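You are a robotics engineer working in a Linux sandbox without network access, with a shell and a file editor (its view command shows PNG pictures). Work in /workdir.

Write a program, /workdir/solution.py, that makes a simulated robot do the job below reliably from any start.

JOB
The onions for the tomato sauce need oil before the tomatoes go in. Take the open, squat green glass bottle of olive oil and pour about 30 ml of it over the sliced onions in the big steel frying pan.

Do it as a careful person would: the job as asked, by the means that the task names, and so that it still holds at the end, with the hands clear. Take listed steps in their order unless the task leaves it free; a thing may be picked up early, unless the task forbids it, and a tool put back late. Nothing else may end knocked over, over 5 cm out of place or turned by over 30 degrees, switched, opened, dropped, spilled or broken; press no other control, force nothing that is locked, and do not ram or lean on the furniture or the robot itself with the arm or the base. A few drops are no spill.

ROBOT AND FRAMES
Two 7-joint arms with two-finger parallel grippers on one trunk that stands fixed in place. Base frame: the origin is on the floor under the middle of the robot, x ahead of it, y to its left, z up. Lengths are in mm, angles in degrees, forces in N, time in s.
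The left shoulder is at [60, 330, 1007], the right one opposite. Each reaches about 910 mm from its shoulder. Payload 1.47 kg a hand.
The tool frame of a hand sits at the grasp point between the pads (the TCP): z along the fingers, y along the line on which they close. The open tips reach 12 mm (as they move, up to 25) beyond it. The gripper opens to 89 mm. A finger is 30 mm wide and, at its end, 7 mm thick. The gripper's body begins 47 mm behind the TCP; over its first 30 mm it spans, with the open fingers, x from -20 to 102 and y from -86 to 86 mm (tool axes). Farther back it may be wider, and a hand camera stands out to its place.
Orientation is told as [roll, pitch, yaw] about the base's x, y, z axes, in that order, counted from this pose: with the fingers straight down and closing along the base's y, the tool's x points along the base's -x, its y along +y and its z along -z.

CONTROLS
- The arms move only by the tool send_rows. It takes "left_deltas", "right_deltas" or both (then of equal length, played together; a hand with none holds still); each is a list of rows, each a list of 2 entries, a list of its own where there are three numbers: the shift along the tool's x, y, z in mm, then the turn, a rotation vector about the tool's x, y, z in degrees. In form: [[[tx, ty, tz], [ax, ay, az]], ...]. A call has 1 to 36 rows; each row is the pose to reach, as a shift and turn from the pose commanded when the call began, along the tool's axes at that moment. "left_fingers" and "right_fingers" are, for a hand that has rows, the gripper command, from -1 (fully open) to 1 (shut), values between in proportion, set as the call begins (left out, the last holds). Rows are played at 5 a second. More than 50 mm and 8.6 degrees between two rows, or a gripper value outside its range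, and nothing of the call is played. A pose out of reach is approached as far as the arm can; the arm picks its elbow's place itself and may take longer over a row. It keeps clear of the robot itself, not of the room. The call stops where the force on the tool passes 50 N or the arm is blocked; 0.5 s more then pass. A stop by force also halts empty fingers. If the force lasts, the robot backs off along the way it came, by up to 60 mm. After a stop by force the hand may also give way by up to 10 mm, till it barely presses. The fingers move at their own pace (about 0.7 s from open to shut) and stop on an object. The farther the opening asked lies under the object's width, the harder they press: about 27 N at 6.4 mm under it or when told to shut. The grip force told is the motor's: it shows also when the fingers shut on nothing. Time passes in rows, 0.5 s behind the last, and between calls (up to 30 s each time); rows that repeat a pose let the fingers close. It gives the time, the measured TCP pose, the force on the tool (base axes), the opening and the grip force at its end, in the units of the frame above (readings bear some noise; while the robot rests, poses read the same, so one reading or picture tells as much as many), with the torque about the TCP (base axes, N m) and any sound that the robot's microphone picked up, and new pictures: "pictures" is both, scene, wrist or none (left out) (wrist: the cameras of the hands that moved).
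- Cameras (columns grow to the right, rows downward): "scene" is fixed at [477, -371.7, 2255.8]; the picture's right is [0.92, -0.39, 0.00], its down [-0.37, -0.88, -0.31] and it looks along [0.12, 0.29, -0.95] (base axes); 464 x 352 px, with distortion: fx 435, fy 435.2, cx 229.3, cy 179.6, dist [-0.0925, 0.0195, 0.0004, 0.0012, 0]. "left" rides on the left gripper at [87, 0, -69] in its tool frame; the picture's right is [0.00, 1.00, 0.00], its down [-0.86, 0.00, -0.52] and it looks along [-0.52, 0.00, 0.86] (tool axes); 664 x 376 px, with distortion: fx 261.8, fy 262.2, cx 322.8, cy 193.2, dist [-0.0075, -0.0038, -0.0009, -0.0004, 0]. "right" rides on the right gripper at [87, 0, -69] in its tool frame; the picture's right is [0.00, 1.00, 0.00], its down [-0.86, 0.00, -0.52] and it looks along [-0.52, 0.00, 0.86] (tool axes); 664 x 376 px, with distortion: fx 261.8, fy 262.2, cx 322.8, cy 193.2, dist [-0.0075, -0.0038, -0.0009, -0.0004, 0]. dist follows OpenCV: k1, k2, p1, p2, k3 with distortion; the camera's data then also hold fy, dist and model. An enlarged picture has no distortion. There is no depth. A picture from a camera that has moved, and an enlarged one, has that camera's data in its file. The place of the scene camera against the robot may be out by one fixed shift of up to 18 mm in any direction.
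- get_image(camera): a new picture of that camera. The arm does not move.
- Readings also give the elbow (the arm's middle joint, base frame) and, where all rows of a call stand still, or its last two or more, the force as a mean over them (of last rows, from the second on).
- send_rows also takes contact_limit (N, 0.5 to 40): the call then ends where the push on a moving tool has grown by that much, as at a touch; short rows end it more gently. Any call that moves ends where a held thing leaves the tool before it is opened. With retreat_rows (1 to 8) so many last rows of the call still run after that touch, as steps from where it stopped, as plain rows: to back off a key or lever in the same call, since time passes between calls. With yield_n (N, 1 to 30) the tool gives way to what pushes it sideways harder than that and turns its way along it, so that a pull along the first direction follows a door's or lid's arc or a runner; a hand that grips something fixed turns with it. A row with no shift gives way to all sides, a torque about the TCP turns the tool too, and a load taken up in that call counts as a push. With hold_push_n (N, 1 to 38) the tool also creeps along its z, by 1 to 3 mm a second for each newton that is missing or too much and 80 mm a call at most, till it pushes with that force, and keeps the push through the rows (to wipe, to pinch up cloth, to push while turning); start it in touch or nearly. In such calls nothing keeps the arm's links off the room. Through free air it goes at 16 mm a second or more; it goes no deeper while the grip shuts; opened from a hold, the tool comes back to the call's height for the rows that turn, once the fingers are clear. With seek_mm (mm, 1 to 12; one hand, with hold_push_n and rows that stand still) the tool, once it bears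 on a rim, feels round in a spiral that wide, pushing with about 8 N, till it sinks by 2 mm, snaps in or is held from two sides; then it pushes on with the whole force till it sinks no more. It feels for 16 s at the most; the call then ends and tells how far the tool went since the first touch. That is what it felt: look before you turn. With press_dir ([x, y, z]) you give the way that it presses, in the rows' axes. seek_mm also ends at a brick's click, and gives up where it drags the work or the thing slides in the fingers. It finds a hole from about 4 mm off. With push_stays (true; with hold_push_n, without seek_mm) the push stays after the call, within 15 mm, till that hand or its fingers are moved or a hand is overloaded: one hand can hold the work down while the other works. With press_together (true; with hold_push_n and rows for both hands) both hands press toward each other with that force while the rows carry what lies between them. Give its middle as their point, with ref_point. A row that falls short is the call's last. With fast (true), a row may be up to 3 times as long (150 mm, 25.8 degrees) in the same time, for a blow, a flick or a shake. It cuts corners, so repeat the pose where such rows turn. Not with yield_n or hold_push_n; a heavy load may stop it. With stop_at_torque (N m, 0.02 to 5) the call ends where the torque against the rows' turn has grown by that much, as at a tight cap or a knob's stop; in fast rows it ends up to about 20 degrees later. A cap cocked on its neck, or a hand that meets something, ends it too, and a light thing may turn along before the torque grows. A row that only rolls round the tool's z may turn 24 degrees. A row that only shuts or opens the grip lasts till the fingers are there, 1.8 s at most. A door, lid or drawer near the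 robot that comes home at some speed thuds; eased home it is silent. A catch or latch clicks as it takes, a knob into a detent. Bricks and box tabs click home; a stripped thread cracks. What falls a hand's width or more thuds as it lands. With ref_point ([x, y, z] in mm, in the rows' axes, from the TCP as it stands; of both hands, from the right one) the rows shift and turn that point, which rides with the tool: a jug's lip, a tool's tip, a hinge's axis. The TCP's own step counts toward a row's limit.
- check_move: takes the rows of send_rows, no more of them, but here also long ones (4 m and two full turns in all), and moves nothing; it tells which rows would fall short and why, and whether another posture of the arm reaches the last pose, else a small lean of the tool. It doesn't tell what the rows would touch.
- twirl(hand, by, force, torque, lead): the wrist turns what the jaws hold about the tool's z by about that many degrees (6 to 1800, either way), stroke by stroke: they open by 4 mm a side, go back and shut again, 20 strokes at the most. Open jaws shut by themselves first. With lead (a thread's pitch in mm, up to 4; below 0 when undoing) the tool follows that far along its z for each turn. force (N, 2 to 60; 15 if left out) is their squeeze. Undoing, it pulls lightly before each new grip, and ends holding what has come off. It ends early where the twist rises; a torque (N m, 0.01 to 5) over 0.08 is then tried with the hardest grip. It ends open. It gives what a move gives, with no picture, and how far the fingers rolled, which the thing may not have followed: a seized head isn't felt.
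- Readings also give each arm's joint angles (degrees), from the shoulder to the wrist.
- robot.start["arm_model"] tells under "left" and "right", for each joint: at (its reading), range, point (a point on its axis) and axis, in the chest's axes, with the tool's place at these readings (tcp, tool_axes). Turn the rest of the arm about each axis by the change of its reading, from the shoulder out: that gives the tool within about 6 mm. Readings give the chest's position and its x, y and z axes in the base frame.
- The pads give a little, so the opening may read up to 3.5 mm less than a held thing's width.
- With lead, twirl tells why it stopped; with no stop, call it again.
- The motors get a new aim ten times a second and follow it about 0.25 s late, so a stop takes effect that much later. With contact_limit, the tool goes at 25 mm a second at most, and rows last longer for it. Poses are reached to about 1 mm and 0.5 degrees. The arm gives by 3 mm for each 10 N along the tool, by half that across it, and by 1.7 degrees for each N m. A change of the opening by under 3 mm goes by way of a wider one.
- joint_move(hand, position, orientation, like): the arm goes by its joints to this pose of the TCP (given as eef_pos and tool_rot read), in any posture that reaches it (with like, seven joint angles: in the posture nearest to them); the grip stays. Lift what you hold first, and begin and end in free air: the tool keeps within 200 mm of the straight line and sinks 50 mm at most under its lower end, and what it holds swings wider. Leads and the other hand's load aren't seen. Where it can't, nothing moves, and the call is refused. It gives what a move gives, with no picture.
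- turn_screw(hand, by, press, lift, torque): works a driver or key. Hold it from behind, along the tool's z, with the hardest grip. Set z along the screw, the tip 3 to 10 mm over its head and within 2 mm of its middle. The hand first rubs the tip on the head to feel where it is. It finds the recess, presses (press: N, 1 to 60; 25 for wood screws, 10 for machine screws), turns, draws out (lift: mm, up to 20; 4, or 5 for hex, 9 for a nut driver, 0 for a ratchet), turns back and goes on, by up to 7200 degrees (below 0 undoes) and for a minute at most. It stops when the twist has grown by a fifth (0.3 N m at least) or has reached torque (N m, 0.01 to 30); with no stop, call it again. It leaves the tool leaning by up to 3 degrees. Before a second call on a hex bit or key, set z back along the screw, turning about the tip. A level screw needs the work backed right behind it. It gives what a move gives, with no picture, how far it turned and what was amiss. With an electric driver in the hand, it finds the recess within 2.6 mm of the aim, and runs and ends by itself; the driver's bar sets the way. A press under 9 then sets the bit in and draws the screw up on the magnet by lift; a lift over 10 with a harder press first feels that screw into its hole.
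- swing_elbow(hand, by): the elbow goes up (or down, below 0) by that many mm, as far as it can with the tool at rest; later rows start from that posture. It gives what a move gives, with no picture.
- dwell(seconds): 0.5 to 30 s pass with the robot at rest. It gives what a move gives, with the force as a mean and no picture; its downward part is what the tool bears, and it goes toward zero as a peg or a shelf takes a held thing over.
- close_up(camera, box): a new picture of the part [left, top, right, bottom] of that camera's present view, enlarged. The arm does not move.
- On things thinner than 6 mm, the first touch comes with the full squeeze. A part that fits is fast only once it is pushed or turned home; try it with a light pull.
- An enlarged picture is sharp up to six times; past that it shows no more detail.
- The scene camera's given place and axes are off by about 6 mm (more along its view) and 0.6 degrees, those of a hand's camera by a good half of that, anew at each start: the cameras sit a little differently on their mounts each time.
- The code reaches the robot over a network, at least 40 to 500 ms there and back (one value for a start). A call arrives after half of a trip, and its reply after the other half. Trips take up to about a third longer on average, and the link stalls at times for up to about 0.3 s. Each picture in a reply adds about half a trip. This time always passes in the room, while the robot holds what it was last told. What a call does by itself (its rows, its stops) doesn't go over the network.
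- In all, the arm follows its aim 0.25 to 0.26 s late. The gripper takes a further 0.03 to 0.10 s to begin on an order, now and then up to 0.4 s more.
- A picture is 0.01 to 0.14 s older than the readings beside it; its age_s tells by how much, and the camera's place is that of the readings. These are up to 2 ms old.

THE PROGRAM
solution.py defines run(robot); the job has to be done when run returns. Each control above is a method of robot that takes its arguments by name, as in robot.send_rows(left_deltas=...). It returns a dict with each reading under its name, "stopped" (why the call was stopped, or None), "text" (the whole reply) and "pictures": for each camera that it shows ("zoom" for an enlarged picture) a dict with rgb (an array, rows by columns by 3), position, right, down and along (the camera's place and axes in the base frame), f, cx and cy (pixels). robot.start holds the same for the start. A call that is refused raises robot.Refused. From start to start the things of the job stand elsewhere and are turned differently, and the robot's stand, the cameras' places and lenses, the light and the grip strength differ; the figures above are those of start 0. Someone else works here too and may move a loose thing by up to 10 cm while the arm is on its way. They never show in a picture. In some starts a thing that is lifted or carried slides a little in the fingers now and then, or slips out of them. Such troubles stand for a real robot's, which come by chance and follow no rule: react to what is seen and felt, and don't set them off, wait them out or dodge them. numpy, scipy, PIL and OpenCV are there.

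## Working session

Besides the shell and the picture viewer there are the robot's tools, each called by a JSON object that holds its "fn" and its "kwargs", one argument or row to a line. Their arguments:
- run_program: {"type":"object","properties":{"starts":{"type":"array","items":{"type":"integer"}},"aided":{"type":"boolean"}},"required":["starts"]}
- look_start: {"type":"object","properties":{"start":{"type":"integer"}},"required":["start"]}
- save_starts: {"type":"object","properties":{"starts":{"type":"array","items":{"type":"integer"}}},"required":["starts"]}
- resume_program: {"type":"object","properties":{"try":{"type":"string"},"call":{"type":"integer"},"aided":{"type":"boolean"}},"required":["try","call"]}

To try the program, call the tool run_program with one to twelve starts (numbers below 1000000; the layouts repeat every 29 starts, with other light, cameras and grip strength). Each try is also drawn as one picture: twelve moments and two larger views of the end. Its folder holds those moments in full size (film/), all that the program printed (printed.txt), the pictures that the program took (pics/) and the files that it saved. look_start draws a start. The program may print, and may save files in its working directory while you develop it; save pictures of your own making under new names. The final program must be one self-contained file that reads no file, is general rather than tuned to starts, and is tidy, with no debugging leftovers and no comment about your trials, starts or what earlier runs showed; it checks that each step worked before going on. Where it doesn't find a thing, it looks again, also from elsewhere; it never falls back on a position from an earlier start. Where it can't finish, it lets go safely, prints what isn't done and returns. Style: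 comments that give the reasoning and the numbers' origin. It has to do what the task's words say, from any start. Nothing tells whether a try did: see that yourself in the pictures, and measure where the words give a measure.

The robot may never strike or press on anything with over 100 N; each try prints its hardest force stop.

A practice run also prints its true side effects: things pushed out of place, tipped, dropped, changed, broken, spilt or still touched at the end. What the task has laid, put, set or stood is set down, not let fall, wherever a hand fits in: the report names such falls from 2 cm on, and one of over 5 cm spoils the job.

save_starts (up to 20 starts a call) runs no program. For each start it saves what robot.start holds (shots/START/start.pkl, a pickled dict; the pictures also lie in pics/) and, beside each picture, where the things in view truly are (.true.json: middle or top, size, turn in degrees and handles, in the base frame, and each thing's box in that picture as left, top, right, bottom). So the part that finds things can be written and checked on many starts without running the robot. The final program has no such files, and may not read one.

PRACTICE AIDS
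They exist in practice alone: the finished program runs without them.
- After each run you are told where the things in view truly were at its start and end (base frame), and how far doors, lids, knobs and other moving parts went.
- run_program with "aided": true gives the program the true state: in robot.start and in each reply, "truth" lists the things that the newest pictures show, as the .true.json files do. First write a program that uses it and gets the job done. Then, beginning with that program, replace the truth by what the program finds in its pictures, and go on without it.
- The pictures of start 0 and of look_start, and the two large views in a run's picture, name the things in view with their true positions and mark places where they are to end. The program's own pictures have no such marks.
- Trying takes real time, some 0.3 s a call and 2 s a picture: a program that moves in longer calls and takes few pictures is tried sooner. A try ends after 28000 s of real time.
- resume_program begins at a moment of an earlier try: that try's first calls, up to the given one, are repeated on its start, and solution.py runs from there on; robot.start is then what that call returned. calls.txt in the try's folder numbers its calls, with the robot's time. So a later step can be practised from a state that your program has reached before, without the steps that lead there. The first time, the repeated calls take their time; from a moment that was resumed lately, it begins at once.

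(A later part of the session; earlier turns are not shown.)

{"fn": "run_program", "kwargs": {
  "starts": [1015,2002,3019,4010,5000,6001,7002,8003,9004,12345,54321,99999]
}}

```text
start 1015: the program ran to its end; ended at 1125 s after 155 calls; force stops 0; side effects: none; picture: runs/022_start1015/film.png
truly, at the start (base frame, mm): olive oil bottle middle [668.0, -318.0, 1065.0], turned 175.0 degrees; frying pan middle [710.0, 212.0, 1033.0], turned 32.0 degrees; peeled tomato middle [451.0, -122.0, 1052.0]; onion slice middle [491.0, 86.0, 997.0], turned -128.0 degrees; onion slice middle [474.0, 135.0, 1002.0], turned -130.0 degrees; onion slice middle [504.0, 81.0, 999.0], turned 179.0 degrees; onion slice middle [479.0, 176.0, 997.0], turned -158.0 degrees; onion slice middle [517.0, 76.0, 993.0], turned 134.0 degrees; onion slice middle [496.0, 145.0, 993.0], turned 61.0 degrees; peeled tomato middle [504.0, -114.0, 1039.0]; peeled tomato middle [450.0, -145.0, 1025.0]; tuna can middle [564.0, -556.0, 1103.0], turned 152.0 degrees; onion slice middle [550.0, 49.0, 993.0], turned 128.0 degrees; onion slice middle [553.0, 71.0, 997.0], turned -85.0 degrees; parmesan chunk middle [467.0, -445.0, 1013.0], turned 166.0 degrees; peeled tomato middle [426.0, -193.0, 1026.0]
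truly, at the end (base frame, mm): olive oil bottle middle [669.0, -320.0, 1065.0], turned 178.0 degrees; frying pan middle [710.0, 212.0, 1033.0], turned 32.0 degrees; onion slice middle [582.0, 118.0, 993.0], turned -37.0 degrees; onion slice middle [558.0, 129.0, 993.0], turned 11.0 degrees; onion slice middle [607.0, 171.0, 993.0], turned 163.0 degrees; onion slice middle [553.0, 71.0, 997.0], turned -85.0 degrees; onion slice middle [607.0, 78.0, 993.0], turned -7.0 degrees; onion slice middle [502.0, 80.0, 999.0], turned 177.0 degrees; onion slice middle [544.0, 199.0, 993.0], turned 137.0 degrees; onion slice middle [517.0, 76.0, 993.0], turned 134.0 degrees; onion slice middle [496.0, 145.0, 993.0], turned 61.0 degrees; onion slice middle [550.0, 49.0, 993.0], turned 128.0 degrees; onion slice middle [589.0, 29.0, 999.0], turned -24.0 degrees; onion slice middle [474.0, 135.0, 1002.0], turned -130.0 degrees; onion slice middle [491.0, 86.0, 997.0], turned -130.0 degrees; onion slice middle [618.0, 218.0, 993.0], turned -138.0 degrees
Poured about 29 ml of oil.

start 2002: the program ran to its end; ended at 938 s after 142 calls; force stops 0; side effects: none; picture: runs/022_start2002/film.png
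truly, at the start (base frame, mm): olive oil bottle middle [718.0, -268.0, 1065.0], turned 175.0 degrees; frying pan middle [760.0, 261.0, 1033.0], turned 32.0 degrees; peeled tomato middle [499.0, -75.0, 1051.0]; tuna can middle [614.0, -507.0, 1103.0], turned 152.0 degrees; onion slice middle [524.0, 185.0, 1002.0], turned -130.0 degrees; onion slice middle [541.0, 135.0, 997.0], turned -128.0 degrees; parmesan chunk middle [517.0, -396.0, 1013.0], turned 166.0 degrees; onion slice middle [554.0, 130.0, 999.0], turned 179.0 degrees; onion slice middle [529.0, 226.0, 997.0], turned -158.0 degrees; onion slice middle [546.0, 195.0, 993.0], turned 61.0 degrees; peeled tomato middle [497.0, -97.0, 1024.0]; onion slice middle [567.0, 125.0, 993.0], turned 134.0 degrees; peeled tomato middle [551.0, -66.0, 1038.0]; peeled tomato middle [473.0, -146.0, 1025.0]; whole tomato can middle [617.0, -509.0, 1011.0], turned 152.0 degrees; onion slice middle [600.0, 99.0, 993.0], turned 128.0 degrees
truly, at the end (base frame, mm): olive oil bottle middle [721.0, -268.0, 1065.0], turned 177.0 degrees; frying pan middle [760.0, 261.0, 1033.0], turned 32.0 degrees; onion slice middle [552.0, 130.0, 999.0], turned 177.0 degrees; onion slice middle [603.0, 121.0, 997.0], turned -85.0 degrees; onion slice middle [567.0, 125.0, 993.0], turned 134.0 degrees; onion slice middle [541.0, 135.0, 997.0], turned -130.0 degrees; onion slice middle [600.0, 99.0, 993.0], turned 128.0 degrees; onion slice middle [639.0, 79.0, 999.0], turned -24.0 degrees; onion slice middle [608.0, 179.0, 993.0], turned 11.0 degrees; onion slice middle [632.0, 168.0, 993.0], turned -37.0 degrees; onion slice middle [524.0, 185.0, 1002.0], turned -130.0 degrees; onion slice middle [546.0, 195.0, 993.0], turned 61.0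 degrees; onion slice middle [657.0, 128.0, 993.0], turned -7.0 degrees; onion slice middle [648.0, 63.0, 993.0], turned -93.0 degrees; onion slice middle [529.0, 226.0, 997.0], turned -159.0 degrees; onion slice middle [657.0, 221.0, 993.0], turned 163.0 degrees
Poured about 30 ml of oil.

start 3019: the program ran to its end; ended at 1171 s after 156 calls; force stops 0; side effects: none; picture: runs/022_start3019/film.png
truly, at the start (base frame, mm): olive oil bottle middle [668.0, -318.0, 1065.0], turned 175.0 degrees; frying pan middle [710.0, 212.0, 1033.0], turned 32.0 degrees; onion slice middle [474.0, 135.0, 1002.0], turned -130.0 degrees; onion slice middle [479.0, 176.0, 997.0], turned -158.0 degrees; onion slice middle [491.0, 86.0, 997.0], turned -128.0 degrees; onion slice middle [504.0, 81.0, 999.0], turned 179.0 degrees; onion slice middle [496.0, 145.0, 993.0], turned 61.0 degrees; tuna can middle [564.0, -556.0, 1103.0], turned 152.0 degrees; peeled tomato middle [452.0, -121.0, 1051.0]; parmesan chunk middle [467.0, -445.0, 1013.0], turned 166.0 degrees; onion slice middle [517.0, 76.0, 993.0], turned 134.0 degrees; onion slice middle [553.0, 71.0, 997.0], turned -85.0 degrees; onion slice middle [550.0, 49.0, 993.0], turned 128.0 degrees; peeled tomato middle [504.0, -113.0, 1038.0]; onion slice middle [544.0, 199.0, 993.0], turned 137.0 degrees; onion slice middle [558.0, 129.0, 993.0], turned 11.0 degrees
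truly, at the end (base frame, mm): olive oil bottle middle [665.0, -318.0, 1065.0], turned -180.0 degrees; frying pan middle [710.0, 212.0, 1033.0], turned 32.0 degrees; onion slice middle [558.0, 130.0, 993.0], turned 11.0 degrees; onion slice middle [582.0, 118.0, 993.0], turned -37.0 degrees; onion slice middle [553.0, 71.0, 997.0], turned -85.0 degrees; onion slice middle [607.0, 172.0, 993.0], turned 163.0 degrees; onion slice middle [607.0, 78.0, 993.0], turned -7.0 degrees; onion slice middle [503.0, 80.0, 999.0], turned 177.0 degrees; onion slice middle [544.0, 199.0, 993.0], turned 137.0 degrees; onion slice middle [517.0, 76.0, 993.0], turned 134.0 degrees; onion slice middle [496.0, 145.0, 993.0], turned 61.0 degrees; onion slice middle [550.0, 49.0, 993.0], turned 128.0 degrees; onion slice middle [474.0, 135.0, 1002.0], turned -130.0 degrees; onion slice middle [589.0, 29.0, 999.0], turned -24.0 degrees; onion slice middle [491.0, 86.0, 997.0], turned -129.0 degrees; onion slice middle [618.0, 218.0, 993.0], turned -138.0 degrees
Poured about 28 ml of oil.

start 4010: the program ran to its end; ended at 750 s after 144 calls; force stops 0; side effects: none; picture: runs/022_start4010/film.png
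truly, at the start (base frame, mm): olive oil bottle middle [718.0, -268.0, 1065.0], turned 175.0 degrees; frying pan middle [760.0, 262.0, 1033.0], turned 32.0 degrees; peeled tomato middle [499.0, -74.0, 1051.0]; onion slice middle [524.0, 185.0, 1002.0], turned -130.0 degrees; onion slice middle [541.0, 136.0, 997.0], turned -128.0 degrees; onion slice middle [554.0, 131.0, 999.0], turned 179.0 degrees; onion slice middle [529.0, 226.0, 997.0], turned -158.0 degrees; onion slice middle [546.0, 195.0, 993.0], turned 61.0 degrees; peeled tomato middle [497.0, -97.0, 1024.0]; onion slice middle [567.0, 126.0, 993.0], turned 134.0 degrees; peeled tomato middle [551.0, -66.0, 1038.0]; tuna can middle [614.0, -506.0, 1103.0], turned 152.0 degrees; peeled tomato middle [474.0, -146.0, 1025.0]; parmesan chunk middle [517.0, -395.0, 1013.0], turned 166.0 degrees; onion slice middle [600.0, 99.0, 993.0], turned 128.0 degrees; onion slice middle [603.0, 121.0, 997.0], turned -85.0 degrees
truly, at the end (base frame, mm): olive oil bottle middle [716.0, -287.0, 1065.0], turned 174.0 degrees; frying pan middle [760.0, 262.0, 1033.0], turned 32.0 degrees; onion slice middle [553.0, 131.0, 999.0], turned 178.0 degrees; onion slice middle [603.0, 121.0, 997.0], turned -85.0 degrees; onion slice middle [541.0, 136.0, 997.0], turned -129.0 degrees; onion slice middle [567.0, 126.0, 993.0], turned 134.0 degrees; onion slice middle [600.0, 99.0, 993.0], turned 128.0 degrees; onion slice middle [524.0, 185.0, 1002.0], turned -130.0 degrees; onion slice middle [608.0, 179.0, 993.0], turned 11.0 degrees; onion slice middle [632.0, 168.0, 993.0], turned -37.0 degrees; onion slice middle [546.0, 195.0, 993.0], turned 61.0 degrees; onion slice middle [639.0, 79.0, 999.0], turned -24.0 degrees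; onion slice middle [657.0, 128.0, 993.0], turned -7.0 degrees; onion slice middle [529.0, 226.0, 997.0], turned -158.0 degrees; onion slice middle [648.0, 63.0, 993.0], turned -93.0 degrees; onion slice middle [594.0, 249.0, 993.0], turned 137.0 degrees
The pouring isn't done: the controller broke the call off; the robot may have moved.
Poured about 15 ml of oil.

start 5000: the program ran to its end; ended at 1707 s after 195 calls; force stops 0; side effects: none; picture: runs/022_start5000/film.png
truly, at the start (base frame, mm): olive oil bottle middle [668.0, -268.0, 1065.0], turned 175.0 degrees; frying pan middle [710.0, 261.0, 1033.0], turned 32.0 degrees; peeled tomato middle [449.0, -75.0, 1051.0]; tuna can middle [564.0, -507.0, 1103.0], turned 152.0 degrees; onion slice middle [474.0, 185.0, 1002.0], turned -130.0 degrees; onion slice middle [491.0, 135.0, 997.0], turned -128.0 degrees; onion slice middle [504.0, 130.0, 999.0], turned 179.0 degrees; parmesan chunk middle [467.0, -396.0, 1013.0], turned 166.0 degrees; onion slice middle [479.0, 226.0, 997.0], turned -158.0 degrees; onion slice middle [496.0, 195.0, 993.0], turned 61.0 degrees; onion slice middle [517.0, 125.0, 993.0], turned 134.0 degrees; peeled tomato middle [501.0, -66.0, 1038.0]; peeled tomato middle [447.0, -97.0, 1024.0]; onion slice middle [550.0, 99.0, 993.0], turned 128.0 degrees; onion slice middle [553.0, 121.0, 997.0], turned -85.0 degrees; peeled tomato middle [423.0, -146.0, 1025.0]
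truly, at the end (base frame, mm): olive oil bottle middle [669.0, -271.0, 1065.0], turned 173.0 degrees; frying pan middle [710.0, 261.0, 1033.0], turned 32.0 degrees; onion slice middle [553.0, 121.0, 997.0], turned -85.0 degrees; onion slice middle [589.0, 79.0, 999.0], turned -24.0 degrees; onion slice middle [607.0, 128.0, 993.0], turned -7.0 degrees; onion slice middle [583.0, 168.0, 993.0], turned -36.0 degrees; onion slice middle [550.0, 99.0, 993.0], turned 128.0 degrees; onion slice middle [558.0, 179.0, 993.0], turned 10.0 degrees; onion slice middle [502.0, 130.0, 999.0], turned 177.0 degrees; onion slice middle [517.0, 125.0, 993.0], turned 134.0 degrees; onion slice middle [598.0, 63.0, 993.0], turned -93.0 degrees; onion slice middle [491.0, 135.0, 997.0], turned -130.0 degrees; onion slice middle [607.0, 221.0, 993.0], turned 163.0 degrees; onion slice middle [662.0, 78.0, 993.0], turned -138.0 degrees; onion slice middle [684.0, 143.0, 993.0], turned -21.0 degrees; onion slice middle [496.0, 195.0, 993.0], turned 61.0 degrees
Poured about 30 ml of oil.

start 6001: the program ran to its end; ended at 823 s after 150 calls; force stops 0; side effects: none; picture: runs/022_start6001/film.png
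truly, at the start (base frame, mm): olive oil bottle middle [668.0, -268.0, 1065.0], turned 175.0 degrees; frying pan middle [710.0, 261.0, 1033.0], turned 32.0 degrees; tuna can middle [564.0, -507.0, 1103.0], turned 152.0 degrees; peeled tomato middle [449.0, -75.0, 1051.0]; onion slice middle [474.0, 185.0, 1002.0], turned -130.0 degrees; onion slice middle [491.0, 135.0, 997.0], turned -128.0 degrees; onion slice middle [504.0, 130.0, 999.0], turned 179.0 degrees; parmesan chunk middle [467.0, -396.0, 1013.0], turned 166.0 degrees; onion slice middle [479.0, 226.0, 997.0], turned -158.0 degrees; onion slice middle [496.0, 195.0, 993.0], turned 61.0 degrees; onion slice middle [517.0, 125.0, 993.0], turned 134.0 degrees; peeled tomato middle [501.0, -66.0, 1038.0]; peeled tomato middle [447.0, -97.0, 1024.0]; whole tomato can middle [567.0, -509.0, 1011.0], turned 152.0 degrees; onion slice middle [553.0, 121.0, 997.0], turned -85.0 degrees; onion slice middle [550.0, 99.0, 993.0], turned 128.0 degrees
truly, at the end (base frame, mm): olive oil bottle middle [669.0, -283.0, 1065.0], turned 174.0 degrees; frying pan middle [710.0, 261.0, 1033.0], turned 32.0 degrees; onion slice middle [553.0, 121.0, 997.0], turned -85.0 degrees; onion slice middle [582.0, 168.0, 993.0], turned -37.0 degrees; onion slice middle [589.0, 79.0, 999.0], turned -24.0 degrees; onion slice middle [607.0, 128.0, 993.0], turned -7.0 degrees; onion slice middle [558.0, 179.0, 993.0], turned 11.0 degrees; onion slice middle [550.0, 99.0, 993.0], turned 128.0 degrees; onion slice middle [502.0, 130.0, 999.0], turned 177.0 degrees; onion slice middle [517.0, 125.0, 993.0], turned 134.0 degrees; onion slice middle [598.0, 63.0, 993.0], turned -93.0 degrees; onion slice middle [491.0, 135.0, 997.0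], turned -130.0 degrees; onion slice middle [607.0, 221.0, 993.0], turned 163.0 degrees; onion slice middle [496.0, 195.0, 993.0], turned 61.0 degrees; onion slice middle [474.0, 185.0, 1002.0], turned -130.0 degrees; onion slice middle [662.0, 78.0, 993.0], turned -138.0 degrees
The pouring isn't done: the controller broke the call off; the robot may have moved.
Poured about 15 ml of oil.

start 7002: the program ran to its end; ended at 1033 s after 154 calls; force stops 0; side effects: none; picture: runs/022_start7002/film.png
truly, at the start (base frame, mm): olive oil bottle middle [668.0, -268.0, 1065.0], turned 175.0 degrees; frying pan middle [710.0, 261.0, 1033.0], turned 32.0 degrees; peeled tomato middle [449.0, -74.0, 1051.0]; onion slice middle [474.0, 185.0, 1002.0], turned -130.0 degrees; onion slice middle [491.0, 136.0, 997.0], turned -128.0 degrees; onion slice middle [504.0, 131.0, 999.0], turned 179.0 degrees; onion slice middle [479.0, 226.0, 997.0], turned -158.0 degrees; tuna can middle [564.0, -506.0, 1103.0], turned 152.0 degrees; onion slice middle [496.0, 195.0, 993.0], turned 61.0 degrees; onion slice middle [517.0, 126.0, 993.0], turned 134.0 degrees; peeled tomato middle [447.0, -97.0, 1024.0]; peeled tomato middle [501.0, -66.0, 1038.0]; parmesan chunk middle [467.0, -395.0, 1013.0], turned 166.0 degrees; onion slice middle [550.0, 99.0, 993.0], turned 128.0 degrees; onion slice middle [553.0, 121.0, 997.0], turned -85.0 degrees; peeled tomato middle [424.0, -146.0, 1025.0]
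truly, at the end (base frame, mm): olive oil bottle middle [660.0, -268.0, 1065.0], turned 173.0 degrees; frying pan middle [710.0, 261.0, 1033.0], turned 32.0 degrees; onion slice middle [553.0, 121.0, 997.0], turned -85.0 degrees; onion slice middle [589.0, 79.0, 999.0], turned -24.0 degrees; onion slice middle [607.0, 128.0, 993.0], turned -7.0 degrees; onion slice middle [582.0, 168.0, 993.0], turned -37.0 degrees; onion slice middle [550.0, 99.0, 993.0], turned 128.0 degrees; onion slice middle [558.0, 179.0, 993.0], turned 11.0 degrees; onion slice middle [503.0, 130.0, 999.0], turned 177.0 degrees; onion slice middle [517.0, 126.0, 993.0], turned 134.0 degrees; onion slice middle [598.0, 63.0, 993.0], turned -93.0 degrees; onion slice middle [491.0, 136.0, 997.0], turned -129.0 degrees; onion slice middle [607.0, 221.0, 993.0], turned 163.0 degrees; onion slice middle [662.0, 79.0, 993.0], turned -138.0 degrees; onion slice middle [684.0, 144.0, 993.0], turned -21.0 degrees; onion slice middle [474.0, 185.0, 1002.0], turned -130.0 degrees
Poured about 29 ml of oil.

start 8003: the program ran to its end; ended at 1203 s after 164 calls; force stops 0; side effects: none; picture: runs/022_start8003/film.png
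truly, at the start (base frame, mm): olive oil bottle middle [668.0, -268.0, 1065.0], turned 175.0 degrees; frying pan middle [710.0, 261.0, 1033.0], turned 32.0 degrees; peeled tomato middle [449.0, -74.0, 1051.0]; tuna can middle [564.0, -506.0, 1103.0], turned 152.0 degrees; onion slice middle [491.0, 136.0, 997.0], turned -128.0 degrees; onion slice middle [474.0, 185.0, 1002.0], turned -130.0 degrees; onion slice middle [504.0, 131.0, 999.0], turned 179.0 degrees; parmesan chunk middle [467.0, -395.0, 1013.0], turned 166.0 degrees; peeled tomato middle [447.0, -97.0, 1024.0]; peeled tomato middle [501.0, -66.0, 1038.0]; onion slice middle [479.0, 226.0, 997.0], turned -158.0 degrees; onion slice middle [517.0, 126.0, 993.0], turned 134.0 degrees; onion slice middle [496.0, 195.0, 993.0], turned 61.0 degrees; peeled tomato middle [424.0, -146.0, 1025.0]; onion slice middle [550.0, 99.0, 993.0], turned 128.0 degrees; onion slice middle [553.0, 121.0, 997.0], turned -85.0 degrees
truly, at the end (base frame, mm): olive oil bottle middle [668.0, -269.0, 1065.0], turned 176.0 degrees; frying pan middle [710.0, 261.0, 1033.0], turned 32.0 degrees; onion slice middle [553.0, 121.0, 997.0], turned -85.0 degrees; onion slice middle [589.0, 79.0, 999.0], turned -24.0 degrees; onion slice middle [607.0, 128.0, 993.0], turned -7.0 degrees; onion slice middle [582.0, 168.0, 993.0], turned -37.0 degrees; onion slice middle [550.0, 99.0, 993.0], turned 128.0 degrees; onion slice middle [558.0, 179.0, 993.0], turned 11.0 degrees; onion slice middle [502.0, 130.0, 999.0], turned 177.0 degrees; onion slice middle [517.0, 126.0, 993.0], turned 134.0 degrees; onion slice middle [598.0, 63.0, 993.0], turned -93.0 degrees; onion slice middle [491.0, 136.0, 997.0], turned -130.0 degrees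; onion slice middle [607.0, 221.0, 993.0], turned 163.0 degrees; onion slice middle [662.0, 79.0, 993.0], turned -138.0 degrees; onion slice middle [684.0, 144.0, 993.0], turned -21.0 degrees; onion slice middle [474.0, 185.0, 1002.0], turned -130.0 degrees
Poured about 29 ml of oil.

start 9004: the program ran to its end; ended at 1765 s after 205 calls; force stops 0; side effects: none; picture: runs/022_start9004/film.png
truly, at the start (base frame, mm): olive oil bottle middle [668.0, -268.0, 1065.0], turned 175.0 degrees; frying pan middle [710.0, 261.0, 1033.0], turned 32.0 degrees; tuna can middle [564.0, -506.0, 1103.0], turned 152.0 degrees; parmesan chunk middle [467.0, -395.0, 1013.0], turned 166.0 degrees; onion slice middle [474.0, 185.0, 1002.0], turned -130.0 degrees; peeled tomato middle [449.0, -74.0, 1051.0]; onion slice middle [491.0, 136.0, 997.0], turned -128.0 degrees; onion slice middle [504.0, 131.0, 999.0], turned 179.0 degrees; onion slice middle [479.0, 226.0, 997.0], turned -158.0 degrees; onion slice middle [496.0, 195.0, 993.0], turned 61.0 degrees; whole tomato can middle [567.0, -508.0, 1011.0], turned 152.0 degrees; onion slice middle [517.0, 126.0, 993.0], turned 134.0 degrees; peeled tomato middle [501.0, -66.0, 1038.0]; peeled tomato middle [447.0, -97.0, 1024.0]; onion slice middle [553.0, 121.0, 997.0], turned -85.0 degrees; onion slice middle [550.0, 99.0, 993.0], turned 128.0 degrees
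truly, at the end (base frame, mm): olive oil bottle middle [668.0, -271.0, 1065.0], turned 177.0 degrees; frying pan middle [710.0, 261.0, 1033.0], turned 32.0 degrees; onion slice middle [553.0, 121.0, 997.0], turned -85.0 degrees; onion slice middle [589.0, 79.0, 999.0], turned -24.0 degrees; onion slice middle [607.0, 128.0, 993.0], turned -7.0 degrees; onion slice middle [582.0, 168.0, 993.0], turned -36.0 degrees; onion slice middle [550.0, 99.0, 993.0], turned 128.0 degrees; onion slice middle [558.0, 180.0, 993.0], turned 11.0 degrees; onion slice middle [502.0, 130.0, 999.0], turned 176.0 degrees; onion slice middle [517.0, 126.0, 993.0], turned 134.0 degrees; onion slice middle [598.0, 63.0, 993.0], turned -93.0 degrees; onion slice middle [491.0, 135.0, 997.0], turned -130.0 degrees; onion slice middle [607.0, 221.0, 993.0], turned 163.0 degrees; onion slice middle [662.0, 79.0, 993.0], turned -138.0 degrees; onion slice middle [474.0, 185.0, 1002.0], turned -130.0 degrees; onion slice middle [496.0, 195.0, 993.0], turned 61.0 degrees
Poured about 34 ml of oil.

start 12345: the program ran to its end; ended at 1416 s after 178 calls; force stops 0; side effects: none; picture: runs/022_start12345/film.png
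truly, at the start (base frame, mm): olive oil bottle middle [668.0, -268.0, 1065.0], turned 175.0 degrees; frying pan middle [710.0, 261.0, 1033.0], turned 32.0 degrees; peeled tomato middle [449.0, -74.0, 1051.0]; onion slice middle [491.0, 136.0, 997.0], turned -128.0 degrees; onion slice middle [474.0, 185.0, 1002.0], turned -130.0 degrees; onion slice middle [504.0, 131.0, 999.0], turned 179.0 degrees; peeled tomato middle [447.0, -97.0, 1024.0]; peeled tomato middle [501.0, -66.0, 1038.0]; onion slice middle [479.0, 226.0, 997.0], turned -158.0 degrees; onion slice middle [517.0, 126.0, 993.0], turned 134.0 degrees; onion slice middle [496.0, 195.0, 993.0], turned 61.0 degrees; tuna can middle [564.0, -506.0, 1103.0], turned 152.0 degrees; peeled tomato middle [424.0, -146.0, 1025.0]; onion slice middle [550.0, 99.0, 993.0], turned 128.0 degrees; onion slice middle [553.0, 121.0, 997.0], turned -85.0 degrees; peeled tomato middle [543.0, -82.0, 1032.0]
truly, at the end (base frame, mm): olive oil bottle middle [664.0, -269.0, 1065.0], turned 177.0 degrees; frying pan middle [710.0, 261.0, 1033.0], turned 32.0 degrees; onion slice middle [553.0, 121.0, 997.0], turned -85.0 degrees; onion slice middle [589.0, 79.0, 999.0], turned -24.0 degrees; onion slice middle [582.0, 168.0, 993.0], turned -37.0 degrees; onion slice middle [607.0, 128.0, 993.0], turned -7.0 degrees; onion slice middle [550.0, 99.0, 993.0], turned 128.0 degrees; onion slice middle [558.0, 179.0, 993.0], turned 11.0 degrees; onion slice middle [502.0, 130.0, 999.0], turned 177.0 degrees; onion slice middle [517.0, 126.0, 993.0], turned 134.0 degrees; onion slice middle [598.0, 63.0, 993.0], turned -93.0 degrees; onion slice middle [491.0, 136.0, 997.0], turned -130.0 degrees; onion slice middle [607.0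, 221.0, 993.0], turned 163.0 degrees; onion slice middle [662.0, 79.0, 993.0], turned -138.0 degrees; onion slice middle [474.0, 185.0, 1002.0], turned -130.0 degrees; onion slice middle [496.0, 195.0, 993.0], turned 61.0 degrees
Poured about 28 ml of oil.

start 54321: the program ran to its end; ended at 1219 s after 167 calls; force stops 0; side effects: none; picture: runs/022_start54321/film.png
truly, at the start (base frame, mm): olive oil bottle middle [718.0, -268.0, 1065.0], turned 175.0 degrees; frying pan middle [760.0, 261.0, 1033.0], turned 32.0 degrees; peeled tomato middle [499.0, -75.0, 1051.0]; peeled tomato middle [497.0, -97.0, 1024.0]; onion slice middle [524.0, 185.0, 1002.0], turned -130.0 degrees; onion slice middle [554.0, 130.0, 999.0], turned 179.0 degrees; peeled tomato middle [551.0, -66.0, 1038.0]; peeled tomato middle [473.0, -146.0, 1025.0]; onion slice middle [529.0, 226.0, 997.0], turned -158.0 degrees; onion slice middle [567.0, 125.0, 993.0], turned 134.0 degrees; onion slice middle [546.0, 195.0, 993.0], turned 61.0 degrees; tuna can middle [614.0, -507.0, 1103.0], turned 152.0 degrees; parmesan chunk middle [517.0, -396.0, 1013.0], turned 166.0 degrees; peeled tomato middle [518.0, -168.0, 1039.0]; onion slice middle [600.0, 99.0, 993.0], turned 128.0 degrees; onion slice middle [603.0, 121.0, 997.0], turned -85.0 degrees
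truly, at the end (base frame, mm): olive oil bottle middle [718.0, -267.0, 1065.0], turned 176.0 degrees; frying pan middle [760.0, 261.0, 1033.0], turned 32.0 degrees; onion slice middle [552.0, 130.0, 999.0], turned 177.0 degrees; onion slice middle [603.0, 121.0, 997.0], turned -85.0 degrees; onion slice middle [567.0, 125.0, 993.0], turned 134.0 degrees; onion slice middle [541.0, 135.0, 997.0], turned -130.0 degrees; onion slice middle [600.0, 99.0, 993.0], turned 128.0 degrees; onion slice middle [608.0, 179.0, 993.0], turned 11.0 degrees; onion slice middle [639.0, 79.0, 999.0], turned -24.0 degrees; onion slice middle [632.0, 168.0, 993.0], turned -37.0 degrees; onion slice middle [524.0, 185.0, 1002.0], turned -130.0 degrees; onion slice middle [546.0, 195.0, 993.0], turned 61.0 degrees; onion slice middle [657.0, 128.0, 993.0], turned -7.0 degrees; onion slice middle [648.0, 63.0, 993.0], turned -93.0 degrees; onion slice middle [529.0, 226.0, 997.0], turned -159.0 degrees; onion slice middle [657.0, 221.0, 993.0], turned 163.0 degrees
Poured about 34 ml of oil.

start 99999: the program ran to its end; ended at 890 s after 142 calls; force stops 0; side effects: none; picture: runs/022_start99999/film.png
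truly, at the start (base frame, mm): olive oil bottle middle [668.0, -268.0, 1065.0], turned 175.0 degrees; frying pan middle [710.0, 261.0, 1033.0], turned 32.0 degrees; peeled tomato middle [449.0, -75.0, 1051.0]; onion slice middle [491.0, 135.0, 997.0], turned -128.0 degrees; onion slice middle [474.0, 185.0, 1002.0], turned -130.0 degrees; onion slice middle [504.0, 130.0, 999.0], turned 179.0 degrees; onion slice middle [479.0, 226.0, 997.0], turned -158.0 degrees; tuna can middle [564.0, -507.0, 1103.0], turned 152.0 degrees; peeled tomato middle [447.0, -97.0, 1024.0]; peeled tomato middle [501.0, -66.0, 1038.0]; onion slice middle [517.0, 125.0, 993.0], turned 134.0 degrees; onion slice middle [496.0, 195.0, 993.0], turned 61.0 degrees; parmesan chunk middle [467.0, -396.0, 1013.0], turned 166.0 degrees; peeled tomato middle [423.0, -146.0, 1025.0]; onion slice middle [550.0, 99.0, 993.0], turned 128.0 degrees; onion slice middle [553.0, 121.0, 997.0], turned -85.0 degrees
truly, at the end (base frame, mm): olive oil bottle middle [668.0, -270.0, 1065.0], turned 175.0 degrees; frying pan middle [710.0, 261.0, 1033.0], turned 32.0 degrees; onion slice middle [553.0, 121.0, 997.0], turned -85.0 degrees; onion slice middle [589.0, 79.0, 999.0], turned -24.0 degrees; onion slice middle [607.0, 128.0, 993.0], turned -7.0 degrees; onion slice middle [582.0, 168.0, 993.0], turned -37.0 degrees; onion slice middle [550.0, 99.0, 993.0], turned 128.0 degrees; onion slice middle [558.0, 179.0, 993.0], turned 11.0 degrees; onion slice middle [503.0, 130.0, 999.0], turned 177.0 degrees; onion slice middle [517.0, 125.0, 993.0], turned 134.0 degrees; onion slice middle [598.0, 63.0, 993.0], turned -93.0 degrees; onion slice middle [491.0, 135.0, 997.0], turned -130.0 degrees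; onion slice middle [607.0, 221.0, 993.0], turned 163.0 degrees; onion slice middle [662.0, 78.0, 993.0], turned -138.0 degrees; onion slice middle [474.0, 185.0, 1002.0], turned -130.0 degrees; onion slice middle [496.0, 195.0, 993.0], turned 61.0 degrees
Poured about 30 ml of oil.
```

```bash
cd /workdir/runs; for d in 022_start*; do echo -n "${d#*start} "; awk '{d=$2-p;p=$2; c=substr($4,1,1); if(c=="d"&&d>10)c="W"; if(c=="s"&&d>2)c="S"; printf "%s",c}' $d/calls.txt | sed 's/WWWWWWWWWWWWWWW/#/g; s/sdW/./g'; echo; done; for s in 4010 6001; do tail -36 022_start$s/calls.txt | head -22 | tr '\n' ';'; echo; done; grep -v "^[0-9]* [0-9.]* s [a-z_]*$" 0*/calls.txt | head; cd ../dev; python pud.py right ../runs/022_start*
```

```text
1015 SSgSSsSSgSgSgSSSSsSSSsdsdsdSgWSdSdSdsdSdsd#............WWWsd#sd#SdSdSdsdSdSSsssSSdsdSsSSg
12345 SSgSSsSSgSgSgSSSSsSSSsdsdSgWSdSdSdsdSdsd#sd............W.WWW.WWWWWWWsd#.WWWWWWsd#SdSdSdsdSdSSsssSSdsdSsSSg
2002 SSgSSsSSgSgSgSSSSsSSSsdsdSgWSdSdsdSdSdsd#..............WW.sd#SdSdSdSdSSsssSSdsdSsSSg
3019 SSgSSsSSgSgSgSSSSsSSSsdsdSgWSdsdSdSdSdsd#............WWWW.Wsd#sd#SdSdSdSdSSsssSSdsdSSSSg
4010 SSgSSsSSgSgSgSSSSsSSSsdsdsdsdSgWSdSdSdSdsd#........sd..W...WW.WWsdSdsdsdsdSdSdsdSdsdsdSSsssSSdsdSsSSg
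5000 SSgSSSSSgSgSgSSSSsSSSsdsdSgWSdSdSdsdSdsd#..........W..WW.WWWWW.WWWWWWWWWWWWW.WWWWWW.WWWWWWWWW.WWWWWWWWWWWsd#SdSdSdsdSdSSsssSSdsdSsSSg
54321 SSgSSsSSgSgSgSSSSsSSSsdsdSgWSdSdSdsdSd#sd.....W...sd......WW.WWWWWWWWW.WWWWWWWWsd#SdSdSdsdSdSSsssSSdsdSsSSg
6001 SSgSSsSSgSgSgSSSSsSSSsdsdSgWSdsdSdSdsdSd#.......sd......W.WW.WWW.WsdSdsdsdsdSdSdsdSdsdsdSSsssSSdsdSsSSg
7002 SSgSSSSSgSgSgSSSSsSSSsdsdsdSgWSdSdsdSdSdsd#........W.....WW.WWWWW.Wsd#SdSdsSdSdsdSSsssSSdsdSsSSg
8003 SSgSSSSSgSgSgSSSSsSSSsdsdSggWSdSdsdSdsdSdsd#..........sd..sd#.WWWWsd#SdSdsdSdsdSdSSsSsSSdsdSsSSg
9004 SSgSSsSSgSgSgSSSSsSSSsdsdsdSgWSdSdsdSdSdsd#...W.W..W........WWW.WWWWsd#sd#sd#sd#SdSdSdSdSSsssSSdsdsdSsSSg
99999 SSgSSSSSgSgSgSSSSsSSSsdsdsdSgWSdSdSdsdSdsd#..........sd...WWsd#SdSdsdSdSdSSsssSSdsdSsSSg
108 667.5 s dwell;109 684.5 s send_rows;110 685.5 s dwell;111 686.7 s send_rows;112 687.8 s dwell;113 689.0 s send_rows;114 690.0 s dwell;115 691.2 s send_rows;116 692.3 s dwell;117 695.5 s send_rows;118 696.5 s dwell;119 699.7 s send_rows;120 700.8 s dwell;121 702.0 s send_rows;122 703.0 s dwell;123 706.2 s send_rows;124 707.3 s dwell;125 708.5 s send_rows;126 709.5 s dwell;127 710.7 s send_rows;128 711.8 s dwell;129 719.0 s send_rows;
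114 739.3 s dwell;115 756.6 s send_rows;116 757.8 s dwell;117 759.0 s send_rows;118 760.1 s dwell;119 761.4 s send_rows;120 762.5 s dwell;121 763.7 s send_rows;122 764.9 s dwell;123 768.1 s send_rows;124 769.3 s dwell;125 772.5 s send_rows;126 773.7 s dwell;127 774.9 s send_rows;128 776.1 s dwell;129 779.3 s send_rows;130 780.4 s dwell;131 781.7 s send_rows;132 782.8 s dwell;133 784.1 s send_rows;134 785.2 s dwell;135 792.8 s send_rows;
start1015 99cm2 ['29']
start12345 117cm2 ['28']
start2002 111cm2 ['30']
start3019 108cm2 ['28']
start4010 95cm2 ['15']
start5000 116cm2 ['30']
start54321 136cm2 ['34']
start6001 119cm2 ['15']
start7002 111cm2 ['29']
start8003 109cm2 ['29']
start9004 118cm2 ['34']
start99999 105cm2 ['30']
```

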